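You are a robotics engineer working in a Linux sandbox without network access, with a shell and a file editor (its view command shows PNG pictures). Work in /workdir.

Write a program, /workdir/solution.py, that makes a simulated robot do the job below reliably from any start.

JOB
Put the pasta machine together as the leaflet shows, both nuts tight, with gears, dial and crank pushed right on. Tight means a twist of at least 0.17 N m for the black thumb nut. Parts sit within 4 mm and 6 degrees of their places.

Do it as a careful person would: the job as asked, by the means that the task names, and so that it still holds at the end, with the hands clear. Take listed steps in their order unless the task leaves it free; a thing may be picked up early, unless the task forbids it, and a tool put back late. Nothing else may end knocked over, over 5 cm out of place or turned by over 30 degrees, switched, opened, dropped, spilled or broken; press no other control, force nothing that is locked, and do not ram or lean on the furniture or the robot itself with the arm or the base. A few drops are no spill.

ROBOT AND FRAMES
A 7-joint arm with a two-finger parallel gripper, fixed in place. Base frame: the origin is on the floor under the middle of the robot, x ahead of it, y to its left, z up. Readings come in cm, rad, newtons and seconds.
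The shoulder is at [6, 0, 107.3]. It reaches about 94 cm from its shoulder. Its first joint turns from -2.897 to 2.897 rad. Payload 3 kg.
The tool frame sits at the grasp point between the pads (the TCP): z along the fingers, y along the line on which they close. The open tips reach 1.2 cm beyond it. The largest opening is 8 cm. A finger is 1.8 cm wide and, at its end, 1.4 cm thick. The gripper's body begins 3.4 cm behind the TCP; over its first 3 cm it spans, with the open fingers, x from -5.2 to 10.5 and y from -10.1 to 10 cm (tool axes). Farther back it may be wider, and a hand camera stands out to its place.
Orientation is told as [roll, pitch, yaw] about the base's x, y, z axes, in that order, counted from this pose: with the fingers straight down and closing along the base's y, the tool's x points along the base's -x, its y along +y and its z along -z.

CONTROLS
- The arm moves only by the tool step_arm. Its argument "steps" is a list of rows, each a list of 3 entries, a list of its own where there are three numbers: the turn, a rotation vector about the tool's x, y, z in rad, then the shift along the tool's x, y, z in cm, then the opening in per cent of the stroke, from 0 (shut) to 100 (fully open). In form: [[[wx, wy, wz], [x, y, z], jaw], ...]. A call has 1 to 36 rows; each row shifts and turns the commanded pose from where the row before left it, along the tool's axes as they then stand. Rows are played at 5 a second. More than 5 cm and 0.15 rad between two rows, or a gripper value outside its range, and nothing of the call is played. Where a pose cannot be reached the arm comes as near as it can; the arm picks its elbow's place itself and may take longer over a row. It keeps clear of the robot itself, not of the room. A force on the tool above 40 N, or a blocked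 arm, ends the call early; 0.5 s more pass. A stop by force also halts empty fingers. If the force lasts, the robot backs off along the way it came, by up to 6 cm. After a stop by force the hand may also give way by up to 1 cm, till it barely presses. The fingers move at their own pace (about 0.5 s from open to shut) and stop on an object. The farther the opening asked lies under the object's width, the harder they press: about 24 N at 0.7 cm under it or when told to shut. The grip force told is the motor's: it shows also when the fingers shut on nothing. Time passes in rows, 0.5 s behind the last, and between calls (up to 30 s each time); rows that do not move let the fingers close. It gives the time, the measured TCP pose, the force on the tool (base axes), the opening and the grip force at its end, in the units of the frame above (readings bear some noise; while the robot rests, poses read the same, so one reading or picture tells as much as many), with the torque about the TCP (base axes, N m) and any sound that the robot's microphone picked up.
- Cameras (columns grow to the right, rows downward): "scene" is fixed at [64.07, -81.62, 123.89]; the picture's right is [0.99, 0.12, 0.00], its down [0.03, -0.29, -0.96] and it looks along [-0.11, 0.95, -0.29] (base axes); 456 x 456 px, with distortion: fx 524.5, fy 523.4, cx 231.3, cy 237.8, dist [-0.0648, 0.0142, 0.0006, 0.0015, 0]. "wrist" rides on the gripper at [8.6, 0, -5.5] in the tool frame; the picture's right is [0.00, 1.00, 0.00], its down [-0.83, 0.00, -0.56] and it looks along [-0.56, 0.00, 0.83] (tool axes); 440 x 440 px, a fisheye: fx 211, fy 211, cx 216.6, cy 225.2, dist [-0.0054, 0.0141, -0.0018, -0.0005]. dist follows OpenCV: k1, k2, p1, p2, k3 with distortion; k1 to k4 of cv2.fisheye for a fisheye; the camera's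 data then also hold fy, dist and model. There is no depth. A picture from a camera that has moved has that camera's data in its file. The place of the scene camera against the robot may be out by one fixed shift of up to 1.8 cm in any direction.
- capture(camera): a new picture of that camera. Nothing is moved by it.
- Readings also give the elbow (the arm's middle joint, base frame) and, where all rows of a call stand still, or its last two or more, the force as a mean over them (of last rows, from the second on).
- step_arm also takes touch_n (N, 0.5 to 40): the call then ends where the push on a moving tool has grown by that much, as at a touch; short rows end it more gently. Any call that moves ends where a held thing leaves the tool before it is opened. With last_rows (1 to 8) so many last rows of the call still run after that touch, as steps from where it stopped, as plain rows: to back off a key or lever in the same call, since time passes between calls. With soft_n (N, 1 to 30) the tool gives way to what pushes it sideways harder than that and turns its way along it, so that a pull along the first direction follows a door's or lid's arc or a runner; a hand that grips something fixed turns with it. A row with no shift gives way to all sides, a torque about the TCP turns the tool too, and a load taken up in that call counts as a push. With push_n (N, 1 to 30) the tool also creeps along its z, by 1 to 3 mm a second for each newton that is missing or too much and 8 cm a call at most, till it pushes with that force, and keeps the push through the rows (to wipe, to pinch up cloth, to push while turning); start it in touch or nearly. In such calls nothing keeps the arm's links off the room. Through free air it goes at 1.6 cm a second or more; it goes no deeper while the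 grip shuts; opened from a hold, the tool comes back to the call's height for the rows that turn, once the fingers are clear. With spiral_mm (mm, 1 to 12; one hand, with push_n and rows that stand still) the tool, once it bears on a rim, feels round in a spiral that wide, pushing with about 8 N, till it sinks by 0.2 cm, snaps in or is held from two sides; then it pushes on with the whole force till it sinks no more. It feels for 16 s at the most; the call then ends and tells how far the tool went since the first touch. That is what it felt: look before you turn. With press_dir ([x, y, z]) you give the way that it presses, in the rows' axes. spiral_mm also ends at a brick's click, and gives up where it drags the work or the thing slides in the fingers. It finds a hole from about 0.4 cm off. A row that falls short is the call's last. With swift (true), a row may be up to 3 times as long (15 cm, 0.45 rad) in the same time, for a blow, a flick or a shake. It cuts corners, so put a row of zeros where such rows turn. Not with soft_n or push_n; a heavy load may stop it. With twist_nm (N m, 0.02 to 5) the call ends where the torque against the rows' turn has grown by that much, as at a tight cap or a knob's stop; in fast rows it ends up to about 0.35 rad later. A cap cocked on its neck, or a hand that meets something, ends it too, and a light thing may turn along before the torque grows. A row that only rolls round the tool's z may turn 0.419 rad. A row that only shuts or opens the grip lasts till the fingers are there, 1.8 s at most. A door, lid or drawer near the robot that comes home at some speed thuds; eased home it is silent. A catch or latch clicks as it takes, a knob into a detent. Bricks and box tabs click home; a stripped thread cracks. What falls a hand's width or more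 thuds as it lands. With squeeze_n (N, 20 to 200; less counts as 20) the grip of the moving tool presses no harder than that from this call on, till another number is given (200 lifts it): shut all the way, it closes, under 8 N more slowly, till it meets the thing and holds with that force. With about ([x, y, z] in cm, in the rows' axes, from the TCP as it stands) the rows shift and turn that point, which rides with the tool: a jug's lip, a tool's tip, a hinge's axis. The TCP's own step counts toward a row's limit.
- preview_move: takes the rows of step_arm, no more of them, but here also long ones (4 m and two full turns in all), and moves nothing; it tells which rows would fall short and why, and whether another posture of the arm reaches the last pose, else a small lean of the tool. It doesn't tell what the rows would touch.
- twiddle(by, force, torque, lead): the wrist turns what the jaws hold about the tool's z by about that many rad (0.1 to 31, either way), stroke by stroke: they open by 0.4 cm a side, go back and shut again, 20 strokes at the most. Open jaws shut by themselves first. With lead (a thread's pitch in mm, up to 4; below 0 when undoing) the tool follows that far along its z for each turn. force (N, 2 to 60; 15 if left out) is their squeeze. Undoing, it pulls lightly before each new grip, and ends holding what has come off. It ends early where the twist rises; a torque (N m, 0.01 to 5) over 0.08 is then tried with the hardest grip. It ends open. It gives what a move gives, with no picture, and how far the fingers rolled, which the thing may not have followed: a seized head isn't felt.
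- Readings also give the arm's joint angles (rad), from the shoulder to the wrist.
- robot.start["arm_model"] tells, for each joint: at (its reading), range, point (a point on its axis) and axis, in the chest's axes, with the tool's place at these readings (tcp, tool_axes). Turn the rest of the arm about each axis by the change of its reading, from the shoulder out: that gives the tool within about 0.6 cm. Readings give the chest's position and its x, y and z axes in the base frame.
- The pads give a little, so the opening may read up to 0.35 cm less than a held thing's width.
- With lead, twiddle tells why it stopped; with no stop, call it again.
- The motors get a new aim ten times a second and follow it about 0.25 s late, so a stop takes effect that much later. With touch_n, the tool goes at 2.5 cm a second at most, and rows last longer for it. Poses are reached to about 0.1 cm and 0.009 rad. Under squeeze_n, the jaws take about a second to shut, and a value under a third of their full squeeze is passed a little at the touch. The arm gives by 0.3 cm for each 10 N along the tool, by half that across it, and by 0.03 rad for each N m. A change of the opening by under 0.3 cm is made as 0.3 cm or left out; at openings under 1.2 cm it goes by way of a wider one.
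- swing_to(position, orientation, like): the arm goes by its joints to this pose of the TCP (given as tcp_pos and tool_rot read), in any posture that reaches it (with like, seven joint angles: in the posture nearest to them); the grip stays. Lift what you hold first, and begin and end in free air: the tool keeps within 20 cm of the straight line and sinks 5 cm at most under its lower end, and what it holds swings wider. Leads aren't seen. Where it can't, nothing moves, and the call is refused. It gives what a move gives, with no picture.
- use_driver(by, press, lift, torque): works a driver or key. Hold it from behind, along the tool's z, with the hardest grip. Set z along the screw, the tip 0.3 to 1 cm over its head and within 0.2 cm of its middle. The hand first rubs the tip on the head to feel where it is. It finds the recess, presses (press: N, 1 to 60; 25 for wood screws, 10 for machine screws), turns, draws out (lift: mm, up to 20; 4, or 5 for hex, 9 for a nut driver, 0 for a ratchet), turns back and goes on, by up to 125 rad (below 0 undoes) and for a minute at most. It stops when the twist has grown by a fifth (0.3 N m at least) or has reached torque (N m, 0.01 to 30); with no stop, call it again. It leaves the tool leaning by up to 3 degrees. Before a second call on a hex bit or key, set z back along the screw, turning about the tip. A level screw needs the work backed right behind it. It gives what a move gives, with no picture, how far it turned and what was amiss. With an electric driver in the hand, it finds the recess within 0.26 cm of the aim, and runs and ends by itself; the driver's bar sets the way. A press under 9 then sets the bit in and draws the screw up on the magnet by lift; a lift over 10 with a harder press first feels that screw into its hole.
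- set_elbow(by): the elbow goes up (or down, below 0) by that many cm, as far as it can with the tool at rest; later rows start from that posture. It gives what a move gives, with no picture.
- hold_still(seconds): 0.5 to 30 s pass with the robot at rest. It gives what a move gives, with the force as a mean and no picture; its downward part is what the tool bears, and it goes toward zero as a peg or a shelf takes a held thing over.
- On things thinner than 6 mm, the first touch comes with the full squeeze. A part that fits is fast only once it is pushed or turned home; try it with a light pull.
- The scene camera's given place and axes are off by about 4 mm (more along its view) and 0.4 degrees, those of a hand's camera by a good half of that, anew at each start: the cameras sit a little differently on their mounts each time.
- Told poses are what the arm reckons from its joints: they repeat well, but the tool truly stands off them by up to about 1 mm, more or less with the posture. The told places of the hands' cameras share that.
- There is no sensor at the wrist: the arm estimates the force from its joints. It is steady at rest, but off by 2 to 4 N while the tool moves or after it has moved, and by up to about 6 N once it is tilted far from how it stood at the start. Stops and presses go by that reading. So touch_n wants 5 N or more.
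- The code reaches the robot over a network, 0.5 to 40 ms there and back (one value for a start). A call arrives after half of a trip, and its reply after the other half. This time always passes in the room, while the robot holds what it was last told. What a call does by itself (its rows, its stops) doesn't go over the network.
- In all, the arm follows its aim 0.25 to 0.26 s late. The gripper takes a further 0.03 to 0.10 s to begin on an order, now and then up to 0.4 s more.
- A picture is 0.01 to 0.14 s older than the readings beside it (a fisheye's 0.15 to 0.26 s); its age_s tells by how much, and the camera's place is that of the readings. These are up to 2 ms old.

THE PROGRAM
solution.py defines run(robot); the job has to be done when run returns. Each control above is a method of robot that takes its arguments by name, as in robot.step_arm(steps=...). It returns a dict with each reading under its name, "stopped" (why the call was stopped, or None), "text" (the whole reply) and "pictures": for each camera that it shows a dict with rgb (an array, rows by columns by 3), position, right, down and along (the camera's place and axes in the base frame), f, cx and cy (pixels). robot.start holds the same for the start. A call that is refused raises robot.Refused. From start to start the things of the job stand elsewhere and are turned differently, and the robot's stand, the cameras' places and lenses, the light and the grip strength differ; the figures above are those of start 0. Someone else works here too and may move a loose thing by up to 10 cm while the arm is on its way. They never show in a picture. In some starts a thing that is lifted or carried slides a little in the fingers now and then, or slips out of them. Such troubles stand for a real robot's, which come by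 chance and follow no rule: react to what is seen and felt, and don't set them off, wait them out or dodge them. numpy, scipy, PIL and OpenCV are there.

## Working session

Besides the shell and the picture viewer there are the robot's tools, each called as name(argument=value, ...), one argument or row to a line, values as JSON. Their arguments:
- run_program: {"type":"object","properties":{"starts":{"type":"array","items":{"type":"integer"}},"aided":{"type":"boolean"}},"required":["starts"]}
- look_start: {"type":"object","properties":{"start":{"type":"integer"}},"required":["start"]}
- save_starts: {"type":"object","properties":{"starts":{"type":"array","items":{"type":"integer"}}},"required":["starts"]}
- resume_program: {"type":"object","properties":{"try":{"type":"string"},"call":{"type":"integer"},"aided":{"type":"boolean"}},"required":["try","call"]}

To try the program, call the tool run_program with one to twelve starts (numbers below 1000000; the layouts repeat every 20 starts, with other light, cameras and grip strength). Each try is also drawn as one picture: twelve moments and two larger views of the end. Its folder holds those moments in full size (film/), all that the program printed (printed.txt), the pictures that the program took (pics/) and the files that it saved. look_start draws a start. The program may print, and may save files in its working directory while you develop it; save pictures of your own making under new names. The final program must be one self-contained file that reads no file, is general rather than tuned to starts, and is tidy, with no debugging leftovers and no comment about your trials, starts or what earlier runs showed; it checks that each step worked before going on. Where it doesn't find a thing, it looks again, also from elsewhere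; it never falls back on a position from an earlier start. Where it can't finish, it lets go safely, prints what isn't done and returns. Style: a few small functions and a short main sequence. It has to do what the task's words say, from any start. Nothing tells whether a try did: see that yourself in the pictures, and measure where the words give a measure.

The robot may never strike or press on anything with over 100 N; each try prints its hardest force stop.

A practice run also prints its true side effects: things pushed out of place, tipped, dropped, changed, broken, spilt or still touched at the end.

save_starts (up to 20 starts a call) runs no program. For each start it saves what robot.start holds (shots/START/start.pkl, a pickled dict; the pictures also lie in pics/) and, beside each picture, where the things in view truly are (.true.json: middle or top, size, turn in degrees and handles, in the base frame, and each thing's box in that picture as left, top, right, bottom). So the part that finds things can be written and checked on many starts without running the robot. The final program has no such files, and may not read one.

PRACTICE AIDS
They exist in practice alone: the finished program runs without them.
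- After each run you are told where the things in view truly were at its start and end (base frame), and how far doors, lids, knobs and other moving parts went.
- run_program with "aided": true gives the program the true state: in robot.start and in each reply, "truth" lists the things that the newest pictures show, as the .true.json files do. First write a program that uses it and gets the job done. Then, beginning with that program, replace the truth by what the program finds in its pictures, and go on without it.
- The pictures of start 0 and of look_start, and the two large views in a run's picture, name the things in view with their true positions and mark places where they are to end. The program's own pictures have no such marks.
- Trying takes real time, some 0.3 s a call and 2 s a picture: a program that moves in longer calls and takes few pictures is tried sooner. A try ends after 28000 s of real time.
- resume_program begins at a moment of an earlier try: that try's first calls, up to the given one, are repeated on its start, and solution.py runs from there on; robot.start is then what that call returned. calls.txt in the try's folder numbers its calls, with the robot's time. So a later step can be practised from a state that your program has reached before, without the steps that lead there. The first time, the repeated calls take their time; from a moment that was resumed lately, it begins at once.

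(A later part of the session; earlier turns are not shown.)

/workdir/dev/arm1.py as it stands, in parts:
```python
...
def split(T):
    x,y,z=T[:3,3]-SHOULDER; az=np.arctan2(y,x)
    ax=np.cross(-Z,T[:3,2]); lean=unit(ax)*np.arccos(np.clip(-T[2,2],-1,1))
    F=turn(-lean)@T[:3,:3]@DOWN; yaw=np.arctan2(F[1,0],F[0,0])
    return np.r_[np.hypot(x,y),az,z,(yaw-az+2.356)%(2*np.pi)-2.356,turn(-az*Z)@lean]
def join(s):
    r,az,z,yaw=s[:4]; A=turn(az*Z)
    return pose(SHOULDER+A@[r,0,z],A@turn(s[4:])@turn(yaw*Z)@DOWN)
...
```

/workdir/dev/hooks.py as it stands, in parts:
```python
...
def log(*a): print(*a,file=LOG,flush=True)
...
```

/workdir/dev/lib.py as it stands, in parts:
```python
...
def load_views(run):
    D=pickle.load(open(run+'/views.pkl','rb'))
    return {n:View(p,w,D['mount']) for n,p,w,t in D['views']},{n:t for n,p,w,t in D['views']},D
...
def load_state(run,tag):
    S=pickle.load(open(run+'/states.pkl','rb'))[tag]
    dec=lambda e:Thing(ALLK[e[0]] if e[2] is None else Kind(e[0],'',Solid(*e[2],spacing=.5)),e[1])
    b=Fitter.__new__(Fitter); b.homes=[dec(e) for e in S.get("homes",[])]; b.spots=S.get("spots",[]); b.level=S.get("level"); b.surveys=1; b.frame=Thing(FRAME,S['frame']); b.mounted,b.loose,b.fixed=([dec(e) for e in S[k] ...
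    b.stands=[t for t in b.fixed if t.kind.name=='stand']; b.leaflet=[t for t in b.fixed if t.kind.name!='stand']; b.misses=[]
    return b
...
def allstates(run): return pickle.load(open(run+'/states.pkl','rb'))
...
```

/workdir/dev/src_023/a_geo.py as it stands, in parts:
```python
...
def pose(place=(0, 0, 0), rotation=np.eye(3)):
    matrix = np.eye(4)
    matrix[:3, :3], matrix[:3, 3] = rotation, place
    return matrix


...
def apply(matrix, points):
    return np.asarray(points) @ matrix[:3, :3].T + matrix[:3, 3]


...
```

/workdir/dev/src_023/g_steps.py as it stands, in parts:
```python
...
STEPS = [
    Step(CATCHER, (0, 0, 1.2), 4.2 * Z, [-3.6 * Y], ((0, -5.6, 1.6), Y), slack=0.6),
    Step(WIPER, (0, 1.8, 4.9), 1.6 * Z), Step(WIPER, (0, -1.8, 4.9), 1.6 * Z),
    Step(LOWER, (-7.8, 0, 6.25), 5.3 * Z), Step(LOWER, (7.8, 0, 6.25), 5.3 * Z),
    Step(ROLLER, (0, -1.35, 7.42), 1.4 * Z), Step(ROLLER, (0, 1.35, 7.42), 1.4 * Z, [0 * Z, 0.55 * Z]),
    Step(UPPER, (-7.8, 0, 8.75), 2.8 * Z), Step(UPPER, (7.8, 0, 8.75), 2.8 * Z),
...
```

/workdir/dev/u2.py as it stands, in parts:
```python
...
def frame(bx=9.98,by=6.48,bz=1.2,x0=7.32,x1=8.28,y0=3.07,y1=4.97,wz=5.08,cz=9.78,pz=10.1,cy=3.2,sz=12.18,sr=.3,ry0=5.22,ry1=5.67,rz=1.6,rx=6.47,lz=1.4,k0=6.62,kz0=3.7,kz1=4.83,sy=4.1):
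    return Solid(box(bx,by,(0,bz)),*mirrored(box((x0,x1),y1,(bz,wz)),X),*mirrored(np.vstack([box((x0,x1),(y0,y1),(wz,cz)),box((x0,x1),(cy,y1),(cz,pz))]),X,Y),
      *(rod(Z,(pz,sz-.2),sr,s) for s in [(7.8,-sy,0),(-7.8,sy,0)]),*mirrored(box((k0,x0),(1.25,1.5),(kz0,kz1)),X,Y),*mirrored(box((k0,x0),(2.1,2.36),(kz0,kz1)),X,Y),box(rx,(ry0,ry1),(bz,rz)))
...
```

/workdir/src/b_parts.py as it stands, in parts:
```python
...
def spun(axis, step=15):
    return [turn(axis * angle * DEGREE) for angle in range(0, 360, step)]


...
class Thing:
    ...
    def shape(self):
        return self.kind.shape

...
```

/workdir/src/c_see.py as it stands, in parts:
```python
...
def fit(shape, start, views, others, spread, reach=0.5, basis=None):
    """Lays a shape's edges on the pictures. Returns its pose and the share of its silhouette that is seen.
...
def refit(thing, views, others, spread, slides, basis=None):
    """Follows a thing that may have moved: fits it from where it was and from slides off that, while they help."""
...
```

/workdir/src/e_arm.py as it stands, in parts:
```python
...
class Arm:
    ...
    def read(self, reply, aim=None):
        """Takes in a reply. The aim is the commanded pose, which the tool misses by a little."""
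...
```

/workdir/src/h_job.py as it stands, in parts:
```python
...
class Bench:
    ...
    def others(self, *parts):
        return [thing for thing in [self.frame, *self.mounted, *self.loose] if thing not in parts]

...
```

```bash
cd /workdir; cat src/g_steps.py src/h_job.py
```

```text
# ---------------------------------------------------------------- the leaflet's steps

@dataclass
class Step:
    kind: Kind
    seat: tuple                     # where the part belongs in the frame
    way: np.ndarray                 # from where it is let go to just clear of what it slides into
    drops: tuple = (0 * X,)         # where it may be let go, from its seat; fingers push it the rest of the way
    shove: tuple = ()               # the point of it that they push on, and the direction
    gap: float = 0                  # their opening, to pass a shaft
    slack: float = 0.3              # how far short of there a light push may leave it


def shaft_step(kind, x, y, back):
    """A part that is pushed onto a roller's shaft by its back."""
    out = np.sign(x) * X
    return Step(kind, (x, y, 7.42), 2.9 * out, [short * out for short in (0, 0.5, 1, 1.55)], (back * X, -out), 1.2, 0.5)


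STEPS = [
    Step(CATCHER, (0, 0, 1.2), 4.2 * Z, [-3.6 * Y], ((0, -5.6, 1.6), Y), slack=0.6),
    Step(WIPER, (0, 1.8, 4.9), 1.6 * Z), Step(WIPER, (0, -1.8, 4.9), 1.6 * Z),
    Step(LOWER, (-7.8, 0, 6.25), 5.3 * Z), Step(LOWER, (7.8, 0, 6.25), 5.3 * Z),
    Step(ROLLER, (0, -1.35, 7.42), 1.4 * Z), Step(ROLLER, (0, 1.35, 7.42), 1.4 * Z, [0 * Z, 0.55 * Z]),
    Step(UPPER, (-7.8, 0, 8.75), 2.8 * Z), Step(UPPER, (7.8, 0, 8.75), 2.8 * Z),
    Step(COVER, (0, 0, 10.31), 2.4 * Z),
    *(Step(NUT, stud + 11.3 * Z, 1.9 * Z, shove=(0.8 * Z, -Z), slack=0.9) for stud in STUDS),
    Step(HOPPER, (0, 0, 11.7), 1.1 * Z),
    shaft_step(GEAR, 9.55, 1.35, 1.1), shaft_step(GEAR, 9.55, -1.35, 1.1),
    shaft_step(DIAL, -10.07, 1.35, -1.4), shaft_step(CRANK, -12.5, -1.35, 0.1),
]


# ---------------------------------------------------------------- looking round

def viewpoint(eye, heading, pitch=0):
    """The tool pose that puts the camera at the eye, as nearly as the arm's reach allows."""
    attitude = turn(Z * heading) @ turn(Y * pitch) @ DOWN
    values = polar(pose(eye - apply(attitude, MOUNT[:3, 3])) @ attitude)
    values[0], values[3] = np.clip(values[0], 32, 74), np.clip(values[3], -1.8, 3.4)
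    return cartesian(values)


def bearing(place):
    return np.arctan2(*(place - SHOULDER)[1::-1])


class Bench:
    """What is known of the things on the table."""

    def __init__(self, robot):
        self.arm = Arm(robot)
        self.frame, self.level, self.tours = None, TABLE, 0
        self.mounted, self.loose, self.stands, self.leaflet = [], [], [], []
        self.homes = []     # the parts as they lay when taken from the table
        self.spots = []     # bare places on the table
        self.misses = []    # the kinds and places that were reached for in vain

    def others(self, *parts):
        return [thing for thing in [self.frame, *self.mounted, *self.loose] if thing not in parts]

    def obstacles(self, part):
        return self.others(part) + self.stands + self.leaflet

    def glance(self, eye, heading, pitch=0):
        self.arm.opening = 8
        self.arm.travel(viewpoint(eye, heading, pitch))
        return self.arm.look()

    def frame_glance(self, eye, heading, pitch=0):
        return self.glance(apply(self.frame.pose, eye), rotvec(self.frame.pose)[2] + heading * DEGREE, pitch)

    def frame_views(self, x):
        return [self.frame_glance((x, -12, 22.5), 90), self.frame_glance((x + np.copysign(8, x), 0, 22.5), 90)]

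    def sight_frame(self):
        """Looks round till it sees the frame. Returns its rough place."""
        views = [self.arm.look()]
        for heading in (0, 0.9, -0.9, 0.45, -0.45, None):
            for frame in search(FRAME, Chart(views, SHOULDER + 30 * X, 65), [], 0 * X):
                return frame.place
            if heading is not None:
                views.append(self.glance(apply(turn(Z * heading, SHOULDER), (32, 0, 5)), heading))
        raise Setback("the frame is not in sight")

    def seek_frame(self, place):
        """Finds the frame near a place, its front toward the robot. Returns its pose and the views."""
        outward = unit((place - SHOULDER) * (1, 1, 0))
        views = [self.glance(place + 32 * Z - back * outward, bearing(place)) for back in (16, 4)]
        for frame in search(FRAME, Chart(views, place, 24), [], 0 * X):
            heading = rotvec(frame.pose)[2] + np.pi * (frame.pose[:3, 1] @ outward < 0)
            return turn(Z * heading, np.r_[frame.place[:2], self.level]), views
        raise Setback("the frame is not in sight")

    def find_frame(self):
        """Finds the frame, and on it the camera's true mount."""
        place, views = self.seek_frame(self.sight_frame())
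        self.frame = Thing(FRAME, place)
        views += [self.frame_glance((-3, -1, 25), 20, 0.35), self.frame_glance((0, -16, 21), 90, -0.45),
                  self.frame_glance((3, 0, 25), 180, 0.35)]
        results = [calibrate(place @ pose((x, y, 0)), views) for x, y in ((0, 0), (0.5, 0.5), (-0.5, -0.5))]
        scores, place, mount = max(results, key=lambda result: sum(result[0]))
        if min(scores) < max(0.35, 0.7 * max(scores)):
            raise Setback("the frame has moved")
        self.frame.pose, self.arm.mount, self.level = place, mount, place[2, 3]

    def shift_frame(self, place):
        for thing in [*self.mounted, self.frame]:
            thing.pose = place @ inv(self.frame.pose) @ thing.pose

    def refit_frame(self, views, *hiding):
        frame = Thing(FRAME, turn(Z * rotvec(self.frame.pose)[2], np.r_[self.frame.place[:2], self.level]))
        refit(frame, views, self.mounted + list(hiding), [0.1, 0.1, 0.01, 1e-4, 1e-4, 0.01], [0.4, 0.4, 0, 0, 0, 0.04])
        self.frame.score = frame.score
        if frame.score < 0.35:
            raise Setback("the frame is not where it was")
        self.shift_frame(frame.pose)

    def check_frame(self):
        """Makes sure of the frame's place, and follows it if it has been moved."""
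        try:
            self.refit_frame(self.frame_views(0))
        except Setback:
            self.shift_frame(self.seek_frame(self.frame.place)[0])
            self.refit_frame(self.frame_views(0))

    def doubt(self, part):
        """How often a part has been reached for in vain at this place."""
        return sum(kind is part.kind and norm(place - part.place) < 2 for kind, place in self.misses)

    def search_frame(self, kind, views, others):
        """Good matches for a kind in or on the frame."""
        charts = [Chart(views, self.frame.place, 16, TABLE + height) for height in (2, 4.5, 7.5, 10)]
        return [thing for chart in charts for thing in search(kind, chart, others, self.frame.pose[:3, 0], enough=0)
                if thing.score > 0.55]

    def tour(self):
        """Looks the table over, each time from other places. Returns the chart."""
        places = [(x, -20) for x in (0, -21, -42)] + [(x, 3) for x in (-42, -21, 0, 21, 42)] + [(42, -20), (21, -20)]
        aside, ahead = [(0, 0), (10, -9), (-10, 6), (5, -4)][self.tours % 4]
        views = [self.frame_glance((x + aside, y + ahead, 28 - 4 * bool(self.tours)), 90) for x, y in places]
        self.tours += 1
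        return Chart(views, self.frame.place, 60)

    def take_stock(self, chart):
        """Finds all the parts, the leaflet and the bare places in a chart."""
        self.loose, self.leaflet = [], []
        for stock in (LAID_OUT, STREWN):
            for kind, count in stock.items():
                self.loose += search(kind, chart, self.others() + self.leaflet, self.frame.pose[:3, 0], count, enough=count)
            self.leaflet = self.leaflet or find_leaflet(chart, self.frame, self.loose)
        self.stands = [Thing(Kind("stand", "", Solid(*part.kind.fixture)), part.pose) for part in self.loose if part.kind.fixture]
        self.spots = find_spots(Chart(chart.views, self.frame.place, 60, TABLE - 1.6), self.others())

    def survey(self):
        self.take_stock(self.tour())

    def seek(self, kind):
        """Looks anew for the loose parts of a kind; places where they were reached for in vain count less."""
        chart, self.loose = self.tour(), [part for part in self.loose if part.kind is not kind]
        wanted = {**LAID_OUT, **STREWN}[kind] - sum(part.kind is kind for part in self.mounted)
        others = self.others() + self.leaflet * (kind in STREWN)
        found = search(kind, chart, others, self.frame.pose[:3, 0], wanted + bool(self.misses), enough=wanted)
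        if sum(part.score > 0.6 and not self.doubt(part) for part in found) < wanted:
            found += self.search_frame(kind, chart.views, others)
        for part in sorted(found, key=lambda part: 0.12 * self.doubt(part) - part.score):
            if wanted and apart(part, self.loose):
                self.loose.append(part)
                wanted -= 1

    def locate(self, part):
        """Looks closely for a part round where it was last seen. Returns the views."""
        heading, others = bearing(part.place), self.others(part) + self.leaflet * (part.kind in STREWN)
        views = [self.glance(apply(turn(Z * heading, part.place * (1, 1, 0)), (back, side, TABLE + 22.5)), heading)
                 for back, side in ((-13, -7), (-3, 7))]
        found = search(part.kind, Chart(views, part.place, 13 + part.shape.radius), others, self.frame.pose[:3, 0],
                       hints=[part.pose])
        if norm(part.place[:2] - self.frame.place[:2]) < 16 and not any(thing.score > 0.6 for thing in found):
            found += self.search_frame(part.kind, views, others)
        if not found or best(found).score < 0.45:
            self.loose.remove(part)
            raise Setback(f"the {part.kind.name} is not where it was")
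        part.pose, part.score = levelled(best(found)), best(found).score
        return views

    def inspect(self, part, step):
        """Looks closely at a part on the frame. Returns the views."""
        views, local = self.frame_views(step.seat[0]), inv(self.frame.pose) @ part.pose
        self.refit_frame(views, part)
        part.pose = self.frame.pose @ local
        if part.kind is CRANK:
            part.pose = max((fit(part.shape, part.pose @ spin, views, self.others(part), [0.2] * 3 + [0.2, 0.02, 0.02])
                             for spin in spun(X, 10)), key=lambda result: result[1])[0]
        refit(part, views, self.others(part), [0.1] * 3 + [0.01] * 3, [0.4] * 3 + [0.5 / part.shape.radius] * 3,
              pose(part.place, self.frame.pose[:3, :3]))
        return views

    def offset(self, part, step):
        """How far a part is from its seat, in the frame's axes."""
        return apply(inv(self.frame.pose), part.place) - step.seat
```

```bash
cd /workdir; cat src/i_work.py src/z_main.py; cat dev/hooks.py dev/x2.py dev/build.sh dev/resume.sh dev/sum.sh dev/show.sh
```

```text
# ---------------------------------------------------------------- the work

ATTEMPTS = 8


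class Fitter(Bench):
    """Takes the parts and mounts them."""

    held = None     # the part in the fingers
    grip = None
    hold = None     # its pose in the tool frame

    def plan_seat(self, part, step, obstacles=None):
        spins = spun(X) if part.kind is CRANK else part.kind.twins
        ends = [self.frame.pose @ pose(step.seat + drop) @ spin for drop in step.drops for spin in spins]
        fees = np.repeat(norm(step.drops, axis=1), len(spins))
        return plan(part, ends, fees, self.frame.pose[:3, :3] @ step.way, obstacles or self.obstacles(part))

    def berths(self, part):
        """Free poses in which a part may be put down, and a fee for each: the more upright, the less.

        The hand can't turn a part by a full quarter on the table, so it may let go of it a little aslant.
        """
        def free(place, things, gap):
            return all(overlap(Thing(kind, pose(lift * Z) @ place), thing) < -gap for thing in things for lift in (0, 1.5, 3))

        kind, obstacles = part.kind, self.obstacles(part)
        options = [(home.pose @ twin, 0.0) for home in self.homes for twin in kind.twins if home.kind is kind
                   and home.tilt < 0.3 and norm(home.place - part.place) > 2 and free(home.pose, self.others(part), -0.1)]
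        slants = (0, -0.262, 0.262) if part.tilt > 0.5 else (0,)
        for spot, up, heading in product(self.spots * (kind is not WIPER), kind.ups, np.arange(8) * np.pi / 4):
            level = Thing(kind, resting(kind, up, heading, spot))
            if level.tilt < part.tilt + 0.5 and free(level.pose, obstacles, 0.4):
                options += [(resting(kind, apply(turn(Y * slant), up), heading, spot), 0.5 + 2 * level.tilt + abs(slant))
                            for slant in slants]
        return map(np.array, zip(*options or [(part.pose, np.inf)]))

    def plan_detour(self, part, step):
        """A plan to put a part down more upright, or where it can next be set more upright or be mounted."""
        (ends, fees), obstacles, tried = self.berths(part), self.obstacles(part), []
        while len(tried) < 24 and (detour := plan(part, ends, fees, 3 * Z, obstacles)):
            moved = Thing(part.kind, detour.end)
            if (moved.tilt < part.tilt - 0.5 or self.plan_seat(moved, step, obstacles)
                    or plan(moved, ends, np.where(fees < 2 * moved.tilt, 0, np.inf), 3 * Z, obstacles)):
                return detour
            fees[(ends == detour.end).all((1, 2))] = np.inf
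            tried.append(detour)
        return tried[len(self.homes) % len(tried)] if tried else None

    def take(self, part, plan, views):
        """Grips a part as planned and lifts it."""
        arm, grip = self.arm, plan.grip
        arm.opening = min(8, grip.width + 0.6 + min(1.4, 2 * max(0, plan.room - 0.3)))
        arm.travel(plan.start @ grip.tool @ pose(-4 * Z))
        view = arm.look()
        part.pose, _ = fit(part.shape, plan.start, [*views, view], self.others(part), [0.15] * 3 + [0.02] * 3, 0.3)
        if tint(part, [view], self.others(part)) < 0.5 * tint(part, views, self.others(part)):
            raise Setback(f"the {part.kind.name} has moved")
        self.grip = grip
        arm.reach(part.pose @ grip.tool @ pose(-0.8 * Z))
        arm.reach(part.pose @ grip.tool)
        arm.jaws(0)
        if not -0.45 < arm.width - grip.width < 0.25:
            raise Setback(f"the {part.kind.name} is not in the fingers")
        miss = inv(arm.tool) @ part.pose @ grip.tool
        self.held, self.hold = part, turn(rotvec(miss) * Y, miss[:3, 3] * (X + Z)) @ inv(grip.tool)
        if part.bottom < BOARD + 1.5 and norm(part.place - self.frame.place) > 12:
            self.homes.append(Thing(part.kind, part.pose))
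        self.misses.clear()
        arm.shift(3 * Z)

    def carry(self, place):
        self.arm.travel(place @ inv(self.hold), apply(self.hold, self.held.shape.corners))

    def measure_hold(self):
        """Measures how the part sits in the fingers. Returns the view."""
        part, view = self.held, self.arm.look()
        part.pose = self.arm.tool @ self.hold
        roll = 0.03 if part.kind is CRANK else 0.003
        refit(part, [view], self.others(part), [0.05, 0.02, 0.05, roll, 0.002, 0.003], [0.3, 0, 0.3, 0, 0.07, 0],
              self.arm.tool)
        if part.score > 0.33:
            self.hold = inv(self.arm.tool) @ part.pose
        return view

    def track(self, views):
        """Takes one more picture, and measures the held part and the frame, which the part may come to hide."""
        views.append(self.measure_hold())
        if self.held.score < 0.33 and len(views) == 1:
            raise Setback(f"the {self.held.kind.name} does not sit in the fingers as it should")
        with suppress(*[Setback] * (len(views) > 1)):
            self.refit_frame(views[-2:], self.held)

    def holding_at(self, spot):
        """The tool pose that brings the held part to a pose in the frame."""
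        return self.frame.pose @ spot @ inv(self.hold)

    def lacking(self, end, out):
        return ((inv(self.frame.pose) @ self.arm.tool @ self.hold)[:3, 3] - end[:3, 3]) @ out

    def insert(self, end, step):
        """Carries the held part to the frame and slides it in."""
        arm, out, end = self.arm, unit(step.way), inv(self.frame.pose) @ end
        short = (end[:3, 3] - step.seat) @ out
        entry = pose(step.way - short * out) @ end
        goal = pose((0 if short > 0.3 else -0.4) * out) @ end
        self.carry(self.frame.pose @ pose(2.3 * out) @ entry)
        for number in range(3):
            views = []
            for _ in range(2):
                self.track(views)
                arm.reach(self.holding_at(entry))
            aside = pose(X * np.sign(step.seat[0]) * (step.kind is LOWER) * (0.1 + 0.06 * number))
            arm.ease(self.holding_at(aside @ goal), [self.holding_at(aside @ pose(-2.5 * out) @ entry)] * (step.kind is LOWER))
            if self.lacking(end, out) > step.slack:
                arm.grope(self.frame.pose[:3, :3] @ -out)
            if self.lacking(end, out) < step.slack:
                return
            arm.shift(self.frame.pose[:3, :3] @ out * (norm(step.way) + 1 - short - self.lacking(end, out)))
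        raise Setback(f"the {step.kind.name} does not go in")

    def let_go(self):
        self.held.pose, self.held = self.arm.tool @ self.hold, None
        self.arm.jaws(min(8, self.grip.width + 0.7))
        self.arm.feel(self.arm.aim @ pose(-4 * Z))

    def put_down(self, end):
        self.carry(pose(3 * Z) @ end)
        self.measure_hold()
        self.arm.reach(pose(1.5 * Z) @ end @ inv(self.hold))
        self.arm.ease(pose(-0.4 * Z) @ end @ inv(self.hold))
        self.let_go()

    def push(self, part, step):
        """Pushes a part home with the finger tips."""
        arm, gap = self.arm, step.gap
        point, direction = apply(self.frame.pose, np.add(step.seat, step.shove[0])), self.frame.pose[:3, :3] @ step.shove[1]
        tool = pusher(point, direction, gap, [thing for thing in self.obstacles(part) if thing.kind is not part.kind])
        if tool is None:
            raise Setback(f"there is no room to push the {part.kind.name}")
        travel = (apply(self.frame.pose, step.seat) - part.place) @ direction
        start = pose(-(travel + 1.2) * direction) @ tool
        arm.opening = gap
        arm.travel(start @ pose(-3 * Z))
        arm.reach(start)
        arm.ease(pose((0.4 if gap else 0.05) * direction) @ tool)
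        if gap and (tool - arm.tool)[:3, 3] @ direction > 0.5:
            arm.grope(direction)
        part.pose = pose(direction * min(travel, travel + (arm.tool - tool)[:3, 3] @ direction)) @ part.pose
        arm.shift(-1.5 * direction)

    def tighten(self, nut):
        """Screws a nut down its stud till it is felt to be tight, and gives it a last, firmer twist."""
        arm = self.arm
        start = cartesian(np.r_[polar(pose(np.r_[nut.place[:2], self.level + 12.4]) @ DOWN)[:3], 0.8, 0, 0, 0])
        arm.opening = 3.6
        arm.travel(start)
        for _ in range(8):
            if arm.screw(12.5, 0.2):
                arm.screw(2, 0.3)
                nut.pose = pose(np.r_[nut.place[:2], self.level + 11.3])
                return arm.shift(3 * Z)
            if arm.width < 2.5:
                break
            arm.follow([cartesian(np.r_[polar(start)[:3], polar(arm.tool)[3], 0, 0, 0])])
        raise Setback("the thumb nut does not get tight")

    def settle(self, part, step):
        """Checks whether a part is seated, and screws or pushes it on where that is the way.

        A nut is always screwed on, and the crank, which swings when it is let go, is always pushed.
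        """
        pending = part.kind in (NUT, CRANK)
        for _ in range(4):
            self.inspect(part, step)
            off = self.offset(part, step)
            short, across = (abs(off @ step.shove[1]), norm(np.cross(off, step.shove[1]))) if step.shove else (0, norm(off))
            if part.score > 0.42 and short < 0.27 and across < (0.5 if step.shove else 0.35) and not pending:
                return True
            if part.score < 0.33 or not step.shove or across > 0.7:
                return False
            if part.kind is NUT:
                self.tighten(part)
            else:
                self.push(part, step)
            pending = False

    def choose(self, step):
        """The loose part for a step: the one that is at its seat already, or else the nearest that can be taken."""
        if len(self.misses) % 3 == 2 or not any(part.kind is step.kind for part in self.loose):
            self.seek(step.kind)
        parts = [part for part in self.loose if part.kind is step.kind]
        if not parts:
            raise Setback(f"the {step.kind.name} is not in sight")
        distances = {part: norm(self.offset(part, step)) for part in parts}
        return min(parts, key=lambda part: (distances[part] > 8, self.doubt(part), not self.plan_seat(part, step), distances[part]))

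    def fetch(self, part, step):
        """Takes up the part for a step, first setting it down elsewhere as often as needed. Returns where it is to go."""
        for _ in range(4):
            on_frame = norm(self.offset(part, step)) < 4.5 and part.score > 0.45
            views = self.inspect(part, step) if on_frame else self.locate(part)
            self.misses.append((part.kind, part.place))
            if direct := self.plan_seat(part, step):
                self.take(part, direct, views)
                return direct.end
            detour = self.plan_detour(part, step)
            if not detour:
                break
            self.take(part, detour, views)
            self.put_down(detour.end)
        raise Setback(f"the {part.kind.name} can't be gripped as it lies")

    def install(self, step):
        part = self.choose(step)
        if norm(self.offset(part, step)) > 4.5 or not self.settle(part, step):
            self.insert(self.fetch(part, step), step)
            self.let_go()
            if not self.settle(part, step):
                raise Setback(f"the {part.kind.name} is not seated")
        self.loose.remove(part)
        self.mounted.append(part)

    def review(self, step):
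        """Checks a mounted part again, and mounts it anew if it has come off."""
        for part in [part for part in self.mounted if part.kind is step.kind and norm(self.offset(part, step)) < 1]:
            self.mounted.remove(part)
            self.loose.append(part)
        self.install(step)

    def free_hand(self):
        """Puts down what is in the fingers, or notes where it was lost, and draws back."""
        arm, part = self.arm, self.held
        if part and arm.width < max(0.03, self.grip.width - 0.6):
            part.pose, self.held = arm.tool @ self.hold, None
        elif part:
            part.pose = arm.tool @ self.hold
            ends, fees = self.berths(part)
            place = roomiest(self.grip, ends, effort(ends @ self.grip.tool) + fees, 3 * Z, self.obstacles(part), TABLE)
            self.put_down(place[1] if place[0] < np.inf else pose(self.spots[0] - np.r_[part.place[:2], part.bottom]) @ part.pose)
        arm.jaws(min(8, arm.width + 0.7))
        arm.feel(arm.aim @ pose(-4 * Z))

    def attempt(self, action):
        """Tries an action, clearing up after each setback. Returns whether it worked."""
        for number in range(ATTEMPTS):
            try:
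                if number:
                    self.free_hand()
                if number and self.tours:
                    self.check_frame()
                action()
                return True
            except (Setback, self.arm.robot.Refused) as setback:
                print(f"Setback: {setback}")
                if self.grip:
                    self.grip.cost += 0.1
        return False

    def withdraw(self):
        """Ends with empty fingers, well clear of the machine."""
        for _ in range(3):
            with suppress(Setback, self.arm.robot.Refused):
                self.free_hand()
                break
        self.arm.shift(8 * Z)


def run(robot):
    fitter = Fitter(robot)
    tasks = [("finding the frame", fitter.find_frame), ("finding the parts", fitter.survey)]
    tasks += [(f"mounting the {step.kind.name}", partial(fitter.install, step)) for step in STEPS]
    tasks += [(f"checking the {step.kind.name}", partial(fitter.review, step)) for step in STEPS[-5:]]
    while tasks and fitter.attempt(tasks[0][1]):
        tasks.pop(0)
    fitter.withdraw()
    print("Not done: " + ", ".join(name for name, _ in tasks) if tasks else "The pasta machine is put together.")
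import pickle,time,traceback
np.set_printoptions(suppress=True,precision=2,linewidth=200)
LOG=open('log.txt','w'); NCALL=[0]; VIEWS=[]; PICS=[]
def log(*a): print(*a,file=LOG,flush=True)
class Spy:
    def __init__(s,r): s.r=r; s.start=r.start; s.Refused=r.Refused; s.truth=r.start.get('truth')
    def __getattr__(s,n):
        def call(**k):
            d=getattr(s.r,n)(**k); NCALL[0]+=1
            if d.get('truth'): s.truth=d['truth']
            if n=='capture': VIEWS.append((NCALL[0],{a:b for a,b in d['pictures']['wrist'].items()},s.width,d.get('truth')))
            elif n=='step_arm':
                s.width=d['width']; snd=[x for x in d['text'].split('\n') if 'sound' in x.lower() or 'heard' in x.lower()]
                log('   %d t%.0f'%(NCALL[0],d['clock']),len(k['steps']),k.get('touch_n','spiral' if 'spiral_mm' in k else ''),np.array(d['tcp_pos']),'F',np.array(d['contact_force']),'w',d['width'],d['grasp_force'],(d['stopped'] or '')[:70],*snd,'q',np.array(d['joint angles']),*[x[:260] for x in d['text'].split('\n') if 'short' in x])
            elif n=='hold_still': s.width=d['width']
            else: s.width=d.get('width',s.width); log('   %d t%.0f'%(NCALL[0],d['clock']),n,np.array(d['tcp_pos']),np.array(k.get('position',0)),d['stopped'],'q',np.array(d['joint angles']))
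            return d
        return call
    width=8
def wrap(cls,name,after):
    f=getattr(cls,name)
    def g(self,*a,**k):
        r=f(self,*a,**k); after(self,r,*a,**k); return r
    setattr(cls,name,g)
def ang(M): return np.degrees(rotvec(M)).round(1)
def snap(view,P,half,items,others,text): PICS.append(picture(view,P,half,items,others,320,'%d %s'%(NCALL[0],text)))
LAST=[None]
wrap(Arm,'look',lambda s,r:LAST.__setitem__(0,r))
def _track(s,r,views):
    part=s.held
    L=inv(s.frame.pose)@part.pose
    log(' track',part.kind.name,L[:3,3],tilt(part,L),'hold',s.hold[:3,3],'frame',s.frame.place,'sc %.2f %.2f'%(part.score,s.frame.score))
    snap(LAST[0],part.place,part.shape.radius*.8+2.5,[(part.shape,part.pose),(FRAME.shape,s.frame.pose)],s.mounted,'track')
wrap(Fitter,'track',_track)
def _loc(s,r,part):
    log(' locate',part.kind.name,part.place,'sc %.2f'%part.score,'tilt',np.degrees(np.arccos(part.pose[2,2].clip(-1,1))).round())
    snap(r[-1],part.place,part.shape.radius+1.5,[(part.shape,part.pose)],[],'locate')
wrap(Bench,'locate',_loc)
def _plan(s,r,part,step,o=None):
    if o: return
    if r is None: return log(' plan NONE',part.kind.name)
    a,L=r.start@r.grip.tool,inv(s.frame.pose)@r.end@r.grip.tool
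    log(' plan',part.kind.name,'w',r.grip.width,'tcp in part',r.grip.tool[:3,3],'picktilt %.0f room %.2f'%(np.degrees(np.arccos(min(1,-a[2,2]))),r.room),'lean',np.degrees(np.arcsin(-L[:2,2])).round(),'cam',L[:2,0].round(),'end',(inv(s.frame.pose)@r.end)[:3,3])
wrap(Fitter,'plan_seat',_plan)
wrap(Bench,'survey',lambda s,r:log(' survey',[(t.kind.name[:5],round(float(t.score),2)) for t in s.loose],len(s.leaflet)))
wrap(Bench,'find_frame',lambda s,r:log(' frame',s.frame.place,ang(s.frame.pose),'D',(inv(MOUNT)@s.arm.mount)[:3,3]))
def dump(bench):
    for i in range(0,len(PICS),20):
        ims=PICS[i:i+20]; ims+=[ims[0]*0]*(-len(ims)%5)
        cv2.imwrite('sheet%d.jpg'%(i//20),np.vstack([np.hstack(ims[j:j+5]) for j in range(0,len(ims),5)])[...,::-1])
    pickle.dump(dict(views=VIEWS,mount=bench.arm.mount,frame=bench.frame and bench.frame.pose),open('views.pkl','wb'))
ALLK={k.name:k for k in [FRAME,*LAID_OUT,*STREWN]}
def checkpoint(b,tag):
    b.arm.read(b.arm.robot.hold_still(seconds=0.5))
    enc=lambda t:(t.kind.name,t.pose,None if t.kind.name in ALLK else t.shape.pieces)
    STATES[tag]=dict(call=NCALL[0],frame=b.frame.pose,mounted=[enc(t) for t in b.mounted],loose=[enc(t) for t in b.loose],fixed=[enc(t) for t in b.stands+b.leaflet],mount=b.arm.mount,bias=b.arm.bias,opening=b.arm.opening,level=b.level,homes=[enc(t) for t in b.homes],spots=b.spots,surveys=b.tours)
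    pickle.dump(STATES,open('states.pkl','wb')); log('CHECKPOINT',tag,NCALL[0])
STATES={}
def restore(b,S):
    dec=lambda e:Thing(ALLK[e[0]] if e[2] is None else Kind(e[0],'',Solid(*e[2],spacing=.5)),e[1])
    b.frame=Thing(FRAME,S['frame']); b.mounted,b.loose,fx=([dec(e) for e in S[k]] for k in ('mounted','loose','fixed')); b.stands=[t for t in fx if t.kind.name=='stand']; b.leaflet=[t for t in fx if t.kind.name!='stand']
    b.arm.mount,b.arm.bias,b.arm.opening=S['mount'],S['bias'],S['opening']; b.arm.read(b.arm.robot.start); NCALL[0]=S['call']; b.level=S.get('level',74.5); b.homes=[dec(e) for e in S.get('homes',[])]; b.spots=S.get('spots',[]); b.tours=S.get('surveys',1)
def truth(b,name):
    T=b.arm.robot.truth or []; f=[t for t in T if t['name']=='pasta machine frame']
    if not f: return ''
    F=turn(Z*f[0]['yaw']*DEGREE,f[0]['centre'])@pose((0,0,-6.1))
    if F[:3,0]@b.frame.pose[:3,0]<0: F=F@turn(Z*np.pi)
    return 'TRUE frame %s %s | '%(f[0]['centre'][:2],f[0]['yaw'])+'; '.join('%s y%.0f t%s'%(apply(inv(F),t['centre']).round(2),t['yaw']-f[0]['yaw'],t['tilt']) for t in T if (name if name=='pasta roller' else name.split()[-1]) in t['name'] and norm(apply(inv(F),t['centre']))<19)

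def tilt(part,L): return min((ang(L@t) for t in part.kind.twins),key=norm)
def _insp(s,r,part,step):
    log(' INSPECT',part.kind.name,'off',s.offset(part,step),tilt(part,inv(s.frame.pose)@part.pose),'sc %.2f %.2f'%(part.score,s.frame.score),s.frame.place,truth(s,part.kind.name))
    snap(LAST[0],part.place,part.shape.radius*.8+2.5,[(part.shape,part.pose)],s.others(part),'inspect')
wrap(Bench,'inspect',_insp)
wrap(Fitter,'lacking',lambda s,r,*a:log(' lacking %.2f'%r))
MISS=[]
def _read(s,r,reply,aim=None):
    if aim is not None and not r: MISS.append(np.r_[s.tool[:3,3]-aim[:3,3],ang(s.tool@inv(aim))])
wrap(Arm,'read',_read)

_init=Setback.__init__
def _sb(self,*a):
    _init(self,*a); log(' SETBACK',*a)
    if LAST[0] is not None: PICS.append(cv2.putText(cv2.resize(LAST[0].rgb.astype(np.uint8),(320,320)),'%d SETBACK'%NCALL[0],(4,15),0,.5,(255,255,0),1))
Setback.__init__=_sb
wrap(Fitter,'put_down',lambda s,r,end:log(' put_down',end[:3,3],'up',end[2,:3]))
ATTEMPTS=5

wrap(Bench,'seek',lambda s,r,kind:log(' seek',[(t.place,round(float(t.score),2)) for t in s.loose if t.kind is kind]))
def _det(s,r,part,step):
    if r is None: return log(' detour NONE')
    lean=lambda T:np.degrees(np.arccos(min(1,-T[2,2])))
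    log(' detour w',r.grip.width,'tilt %.0f->%.0f lean %.0f->%.0f'%(np.degrees(part.tilt),np.degrees(Thing(part.kind,r.end).tilt),lean(r.start@r.grip.tool),lean(r.end@r.grip.tool)),r.end[:3,3])
wrap(Fitter,'plan_detour',_det)
wrap(Arm,'screw',lambda s,r,a,t:log(' TWIST %s%s'%(t,'+' if r else '-'),s.width,[x for x in s.reply['text'].split('\n') if x.split(':')[0] in ('fingers rolled','stopped')]))
def run(robot):
    b=Fitter(Spy(robot)); first=0
    try:
        if 'RESUME' in globals(): first=RESUME[0]; restore(b,RESUME[1])
        else: assert b.attempt(b.find_frame) and b.attempt(b.survey)
        for i,step in list(enumerate(STEPS+STEPS[-5:]))[first:]:
            checkpoint(b,i); log('STEP',i,step.kind.name,'real %.0f cpu %.0f'%(time.time()-T0,time.process_time()))
            assert b.attempt(partial(b.install if i<17 else b.review,step))
        b.withdraw(); log('DONE'); print('DONE')
    except Exception: log(traceback.format_exc()[-600:]); print(traceback.format_exc()[-100:])
    dump(b)
T0=time.time()
#!/bin/bash
# usage: build.sh [extra files...]
cd /workdir; cat src/[a-y]_*.py "$@" > solution.py; python3 -m py_compile solution.py
#!/bin/bash
# usage: resume.sh rundir tag extra... : builds with a restored state
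cd /workdir; python3 - "$1" "$2" <<'P' > dev/_state.py
import pickle,sys,base64
S=pickle.load(open(sys.argv[1]+'/states.pkl','rb'))[int(sys.argv[2])]
print("import base64\nRESUME=(%s,pickle.loads(base64.b64decode(%r)))"%(sys.argv[2],base64.b64encode(pickle.dumps(S))))
print('call',S['call'],file=sys.stderr)
P
shift 2; dev/build.sh dev/draw.py dev/hooks.py dev/_state.py "$@"
#!/bin/bash
# short digest of runs
for R in "$@"; do echo "== $R"; python3 - $R/log.txt <<'P'
import sys,re
out=[]
for l in open(sys.argv[1]):
    l=l.strip()
    if l.startswith('STEP'): w=l.split(); out.append('\n'*(len(out)>0 and 0)+'|%s'%w[1]); last=l
    elif l.startswith('SETBACK'): out.append('\n  !'+re.sub(r'; the commanded.*','',l[8:70]))
    elif l.startswith('INSPECT'):
        o=[float(x) for x in re.search(r'off \[([^]]*)\]',l).group(1).split()]; s=re.search(r'sc (\S+) (\S+)',l).groups()
        n=sum(x*x for x in o)**.5
        out.append('%.2f'%n if n<.25 and min(map(float,s))>.5 else '(%s sc%s/%s)'%(','.join('%.2f'%x for x in o),*s))
    elif l.startswith('TWIST'): out.append('T'+l.split()[1])
    elif ' spiral ' in l: out.append('spiral')
    elif l.startswith(('put_down','plan NONE','DONE')) or 'Error' in l: out.append('<'+l[:60]+'>')
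    elif l.startswith('survey'): out.append('<survey %d min %.2f>'%(l.count("', "),min(map(float,re.findall(r"', ([\d.]+)\)",l)),default=0)))
    elif 'heard' in l and 'left the tool' not in l: out.append('<'+l[l.index('heard'):]+'>')
print(*out); print(last if 'last' in dir() else '')
P
done
show () 
{ 
    awk "/^STEP $2 /,/^STEP $(($2+1)) /" runs/$1/log.txt | sed 's/ q \[.*\]//; s/stopped in row/stop/; s/: the force on the.*//; s/TRUE frame//' | cut -c1-190
}
```

```bash
cd /workdir; cat dev/lib.py dev/draw.py dev/ed.py; cat dev/t23.py; . dev/show.sh; show 029_start26 16 | grep -v '^   ' ; show 029_start26 21 | grep -v '^   '; ls runs/029_start26; tail -30 runs/029_start26/printed.txt
```

```text
import glob,pickle,time,sys
for _f in sorted(glob.glob('/workdir/src/[a-y]_*.py')): exec(compile(open(_f).read(),_f,'exec'))
np.set_printoptions(suppress=True,precision=3,linewidth=170)
def sheet(ims,cols,out='/workdir/v/a.png'):
    ims=list(ims)
    while len(ims)%cols: ims.append(ims[0]*0)
    cv2.imwrite(out,np.vstack([np.hstack(ims[j:j+cols]) for j in range(0,len(ims),cols)])[...,::-1])
exec(open('/workdir/dev/draw.py').read())
KINDS={'pasta machine frame':FRAME,'flour catcher':CATCHER,'roller wiper':WIPER,'pasta roller':ROLLER,'roller cover':COVER,'feed hopper':HOPPER,'brass gear':GEAR,'thickness dial':DIAL,'pasta crank':CRANK,'lower bearing':LOWER,'upper bearing':UPPER}
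def truth_things(T):
    out=[]
    for t in T:
        k=KINDS.get(t['name'])
        if k is None: continue
        yaw=t['yaw']+{ROLLER:90,GEAR:180,DIAL:180,CRANK:90}.get(k,0)
        P=turn(Z*yaw*DEGREE,t['centre'])@pose({FRAME:(0,0,-6.1),CATCHER:(0,.3,-1.3),CRANK:(0,-2.4,0)}.get(k,(0,0,0)))
        th=Thing(k,P); th.tilt=t['tilt']; out.append(th)
    return out
def why(p,ends,way,obs,F,steepest=1.15):
    import collections
    floor=min(BOARD,apply(p.pose,p.shape.corners)[:,2].min())
    for label,places,w,fl in (('take',p.pose@np.array(p.kind.twins),3*Z,floor),('leave',np.array(ends),way,TABLE)):
        rows=[]
        for gi,g in enumerate(grips(p.kind)):
            for P in places:
                T=P@g.tool; lean=np.degrees(np.arccos(np.clip(-T[2,2],-1,1)))
                if lean<62: rows.append((lean+g.cost*30,gi,T,g))
        rows.sort(key=lambda r:r[0]); out=[]
        for c,gi,T,g in rows[:why.n]:
            e=effort(T); L=inv(F)@T; worst=min([(room(T,g.width,w,[o],fl-9),o.kind.name[:5]) for o in obs]+[(room(T,g.width,w,[],fl),'floor')])
            out.append('g%d l%s c%s e%.1f %.2f %s'%(gi,np.degrees(np.arcsin(-L[:2,2])).round().astype(int),L[:2,0].round().astype(int),e,*worst))
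        print('   ',label,'; '.join(out))
why.n=8
def load_views(run):
    D=pickle.load(open(run+'/views.pkl','rb'))
    return {n:View(p,w,D['mount']) for n,p,w,t in D['views']},{n:t for n,p,w,t in D['views']},D
ALLK={k.name:k for k in [FRAME,*LAID_OUT,*STREWN]}
def load_state(run,tag):
    S=pickle.load(open(run+'/states.pkl','rb'))[tag]
    dec=lambda e:Thing(ALLK[e[0]] if e[2] is None else Kind(e[0],'',Solid(*e[2],spacing=.5)),e[1])
    b=Fitter.__new__(Fitter); b.homes=[dec(e) for e in S.get("homes",[])]; b.spots=S.get("spots",[]); b.level=S.get("level"); b.surveys=1; b.frame=Thing(FRAME,S['frame']); b.mounted,b.loose,b.fixed=([dec(e) for e in S[k]] for k in ('mounted','loose','fixed'))
    b.stands=[t for t in b.fixed if t.kind.name=='stand']; b.leaflet=[t for t in b.fixed if t.kind.name!='stand']; b.misses=[]
    return b
from scipy.spatial import cKDTree
def dimfit(build,params,groups,free=None,iters=8,spread=(.3,.3,.3,.01,.01,.03),prior=.15,reach0=3):
    "groups: [views,pose,others]; refines params (dict) and poses"
    names=list(free or params); P=dict(params); spread=np.array(spread)
    starts=[g[1].copy() for g in groups]
    for it in range(iters):
        S=build(**P); tree=cKDTree(np.hstack([S.edges[0],abs(S.edges[1])*3,(S.edges[2]+S.edges[3])*.3])); D=[]
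        for n in names:
            S2=build(**{**P,n:P[n]+.004}); t2=cKDTree(np.hstack([S2.edges[0],abs(S2.edges[1])*3,(S2.edges[2]+S2.edges[3])*.3]))
            d=S2.edges[0][t2.query(tree.data)[1]]-S.edges[0]; d-=S.edges[1]*dot(d,S.edges[1])[:,None]; d[norm(d,axis=1)>.012]=0; D.append(d/.004)
        D=np.array(D); pt=cKDTree(S.edges[0]); N=len(names)+6*len(groups); H=np.zeros((N,N)); g=np.zeros(N); k=len(names); W=[]
        for gi,(views,T,others) in enumerate(groups):
            idx=np.r_[0:k,k+6*gi:k+6*gi+6]
            for v,o in outlines(views,S,T,others):
                pts=apply(T,o[0]); off,sl,w=v.edges(pts,o[1]@T[:3,:3].T,max(1.5,reach0*(1-it/(iters-2)))); sl_l=sl@T[:3,:3]
                J=np.hstack([(D[:,pt.query(o[0])[1]]*sl_l).sum(-1).T,sl_l,np.cross(o[0],sl_l)])
                H[np.ix_(idx,idx)]+=J.T*w@J/3; g[idx]+=J.T*w@off/3; W.append(w.mean())
            M=inv(starts[gi])@T; H[idx[k:],idx[k:]]+=spread**-2; g[idx[k:]]-=np.r_[M[:3,3],rotvec(M)]/spread**2
        H[range(k),range(k)]+=prior**-2; g[:k]-=np.array([P[n]-params[n] for n in names])/prior**2
        x=np.linalg.solve(H,g)
        for n,d in zip(names,x): P[n]+=d
        for gi,G in enumerate(groups): s=x[k+6*gi:k+6*gi+6]; G[1]=G[1]@turn(s[3:],s[:3])
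    sd=np.sqrt(np.diag(inv(H)))
    print(' '.join('%s=%.3f(%.3f)'%(n,P[n],s) for n,s in zip(names,sd)),'w %.3f'%np.mean(W)); return P
def allstates(run): return pickle.load(open(run+'/states.pkl','rb'))
def topview(b,run=None,out=None,half=55,extra=()):
    "chart of the first survey with known things drawn"
    V,T,D=load_views(run); S=allstates(run); n0=S[min(S)]['call']; views=[V[n] for n in sorted(V) if n<n0][-10:]
    ch=Chart(views,b.frame.place,half,TABLE-1.2); im=np.ascontiguousarray(sum(w[...,None]*v.sample(p) for v,p,w in zip(ch.views,ch.pixels,ch.weights)).clip(0,255).astype(np.uint8))
    px=lambda P:((np.asarray(P)[...,:2]-ch.grid[0,0,:2])/CELL).astype(np.int32)
    for t in b.others()+b.fixed+list(extra):
        for pc in t.shape.pieces: cv2.polylines(im,[cv2.convexHull(px(apply(t.pose,pc)))],True,(0,255,0) if t not in b.fixed else (255,0,255),1)
    for i,s in enumerate(b.spots): cv2.putText(im,str(i),tuple(map(int,px(s)+(-4,-4))),0,.4,(0,0,255),1,bottomLeftOrigin=True)
    return im[::-1]
def picture(view,P,half,items=(),others=(),n=400,text=''):
    "upright pinhole view at P with outlines of items [(shape,pose)]"
    P=np.asarray(P,float); d=P-view.eye; L=norm(d); d=d/L
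    r=-view.camera[:3,0]; r=unit(r-d*(r@d)); dn=np.cross(d,r)
    a=(np.arange(n)-(n-1)/2)*2*half/n
    im=np.ascontiguousarray(np.clip(view.sample(view.project(P+a[None,:,None]*r+a[:,None,None]*dn)),0,255).astype(np.uint8))
    for k,(shape,T) in enumerate(items):
        q=apply(T,view.outline(shape,T,others if k==0 else list(others)+[Thing(Kind('','',items[0][0]),items[0][1])])[0])-view.eye
        for u,v in np.stack([q@r,q@dn],-1)*(L/(q@d))[:,None]*n/(2*half)+(n-1)/2:
            if 0<=u<n and 0<=v<n: cv2.circle(im,(int(u*16),int(v*16)),12,[(0,255,0),(0,255,255),(255,0,255)][k%3],-1,cv2.LINE_AA,4)
    cv2.putText(im,text,(4,15),0,.5,(0,0,0),3); cv2.putText(im,text,(4,15),0,.5,(255,255,255),1)
    return im
def sub(f,a,b,n=1):
    f='/workdir/src/'+f if '/' not in f else f
    s=open(f).read(); assert a in s,(f,a); open(f,'w').write(s.replace(a,b,n))
def between(f,a,b,new):
    f='/workdir/src/'+f if '/' not in f else f
    s=open(f).read(); i=s.index(a); j=s.index(b,i) if b else len(s); open(f,'w').write(s[:i]+new+s[j:])
exec(open('/workdir/dev/lib.py').read())
run='runs/029_start26'; S=allstates(run); b=load_state(run,17); c=b.mounted[-1]; V,T,D=load_views(run); views=[V[553],V[555]]
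F=b.frame.pose; L=inv(F)@c.pose
for dx in (0,-.2,-.4,-.6):
  for ry in (-.1,-.05,0,.05,.1):
    P,s=fit(c.shape,F@pose((dx,0,0))@turn(Y*ry,L[:3,3])@pose(-L[:3,3])@L,views,b.others(c),[.1]*3+[.03]*3,.3); Q=inv(F)@P
    print(dx,ry,(Q[:3,3]-STEPS[16].seat).round(2),Q[:3,0].round(2),'%.2f'%s)
STEP 16 crank real 1949 cpu 265
 plan crank w 1.57 tcp in part [-1.38  4.8   0.29] picktilt 18 room 0.58 lean [-15.   0.] cam [1. 0.] end [-12.5   -1.35   7.42]
 locate crank [26.55 61.73 76.88] sc 0.79 tilt 0.0
 plan crank w 1.57 tcp in part [-1.38  4.8   0.29] picktilt 15 room 0.58 lean [-15.   0.] cam [1. 0.] end [-12.5   -1.35   7.42]
 track crank [-17.77  -1.32   7.46] [-0.6 -0.1 -0. ] hold [1.21 4.83 0.57] frame [52.47 37.94 74.53] sc 0.72 0.83
 track crank [-15.4   -1.4    7.47] [ 0.  -0.2  0.1] hold [1.23 4.83 0.57] frame [52.47 37.94 74.53] sc 0.60 0.78
 lacking -0.11
 lacking -0.11
 INSPECT crank off [ 0.13  0.   -0.21] [-87.9   2.6   1.5] sc 0.39 0.72 [52.53 37.95 74.53]  [52.5, 38.0] -63.0 | [-12.76  -1.24   4.9 ] y217 t92
 SETBACK the crank is not seated
 plan crank w 1.57 tcp in part [-1.6   4.28  0.  ] picktilt 27 room 0.34 lean [-30.   0.] cam [1. 0.] end [-12.5   -1.35   7.42]
 INSPECT crank off [ 0.17  0.   -0.15] [-87.7   2.3   1.7] sc 0.45 0.73 [52.54 37.94 74.53]  [52.5, 38.0] -63.0 | [-12.76  -1.24   4.9 ] y217 t92
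CHECKPOINT 17 556
STEP 17 hopper real 2037 cpu 275
STEP 21 crank real 2066 cpu 282
 plan crank w 1.57 tcp in part [-1.6   4.28  0.  ] picktilt 28 room 0.36 lean [-30.   0.] cam [1. 0.] end [-12.5   -1.35   7.42]
 INSPECT crank off [ 0.15 -0.04 -0.18] [-87.1   2.    2.2] sc 0.43 0.76 [52.56 37.92 74.53]  [52.5, 38.0] -63.0 | [-12.76  -1.24   4.9 ] y217 t92
DONE
calls.txt
film
film.png
log.txt
pics
printed.txt
sheet0.jpg
sheet1.jpg
sheet2.jpg
sheet3.jpg
sheet4.jpg
solution.py
states.pkl
views.pkl
Setback: the wiper is not seated
Setback: the crank is not seated
DONE
```

View /workdir/start0/pics/000_scene.png

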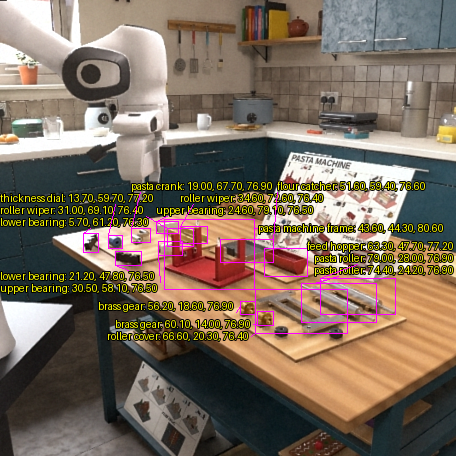

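```bash
cd /workdir; cat > dev/t24.py <<'E'
exec(open('/workdir/dev/lib.py').read())
import re
for run in sorted(glob.glob('runs/029*'))+sorted(glob.glob('runs/02[678]*')):
    try: S=allstates(run)
    except Exception: continue
    if 17 not in S: continue
    b=load_state(run,17); c=b.mounted[-1]; V,T,D=load_views(run); ns=[n for n in sorted(V) if n<S[17]['call']][-2:]; views=[V[n] for n in ns]
    F=b.frame.pose; tr=[l for l in open(run+'/log.txt') if 'INSPECT crank' in l][-1].split('|')[-1].strip()
    out=[]
    for mode in (0,1,2):
        c.pose=F@pose(STEPS[16].seat); t0=time.time()
        if mode==0:
            c.pose=max((fit(c.shape,c.pose@s,views,b.others(c),[.2]*3+[.2,.02,.02]) for s in spun(X,10)),key=lambda r:r[1])[0]
            refit(c,views,b.others(c),[.1]*3+[.01]*3,[.4]*3+[.5/c.shape.radius]*3,pose(c.place,F[:3,:3]))
        else:
            P=c.pose
            c.pose=max((fit(c.shape,P@pose(x*X)@s,views,b.others(c),[.2]*3+[.2,.04,.04]) for s in spun(X,10) for x in ((0,-.5) if mode==1 else (0,-.4,-.8))),key=lambda r:r[1])[0]
            refit(c,views,b.others(c),[.1]*3+[.02]*3,[.4]*3+[.5/c.shape.radius]*3,pose(c.place,F[:3,:3]))
        Q=inv(F)@c.pose; out.append('%s mid %s %.2f %.0fs'%((Q[:3,3]-STEPS[16].seat).round(2),apply(Q,(0,2.4,0)).round(2),c.score,time.time()-t0))
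    print(run[5:],tr); print('   '+'\n   '.join(out))
E
python3 dev/t24.py
```

```text
029_start26 [-12.76  -1.24   4.9 ] y217 t92
   [ 0.18 -0.03 -0.27] mid [-12.3    0.15   5.3 ] 0.45 1s
   [-0.36  0.03 -0.03] mid [-12.76  -1.23   4.99] 0.66 2s
   [-0.36  0.03 -0.03] mid [-12.76  -1.23   4.99] 0.67 2s
029_start28 [-12.26  -1.19   4.9 ] y199 t92
   [ 0.11  0.14 -0.05] mid [-12.34  -1.19   4.97] 0.87 1s
   [ 0.1   0.15 -0.05] mid [-12.34  -1.19   4.97] 0.85 2s
   [ 0.1   0.15 -0.05] mid [-12.34  -1.19   4.97] 0.85 3s
029_start30 [-12.28  -1.46   4.9 ] y127 t92
   [ 0.02 -0.08 -0.18] mid [-12.38  -1.54   4.85] 0.73 1s
   [ 0.04 -0.07 -0.18] mid [-12.39  -1.54   4.84] 0.70 2s
   [ 0.04 -0.07 -0.18] mid [-12.39  -1.54   4.84] 0.70 3s
029_start31 [-12.31  -1.25   4.9 ] y233 t92
   [ 0.13  0.07 -0.05] mid [-12.31  -1.2    4.98] 0.86 1s
   [ 0.12  0.06 -0.05] mid [-12.31  -1.2    4.97] 0.85 2s
   [ 0.12  0.06 -0.05] mid [-12.31  -1.2    4.97] 0.85 2s
029_start33 [-12.26  -1.14   4.9 ] y194 t92
   [ 0.09  0.09 -0.05] mid [-12.35  -1.23   4.97] 0.74 1s
   [ 0.09  0.09 -0.05] mid [-12.35  -1.24   4.98] 0.73 2s
   [ 0.09  0.09 -0.05] mid [-12.35  -1.24   4.98] 0.73 3s
029_start61 [-12.35  -1.4    4.9 ] y190 t92
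   [ 0.1  -0.06 -0.08] mid [-12.33  -1.39   4.94] 0.92 1s
   [ 0.09 -0.06 -0.08] mid [-12.33  -1.39   4.94] 0.92 2s
   [ 0.09 -0.06 -0.08] mid [-12.33  -1.39   4.94] 0.92 2s
```

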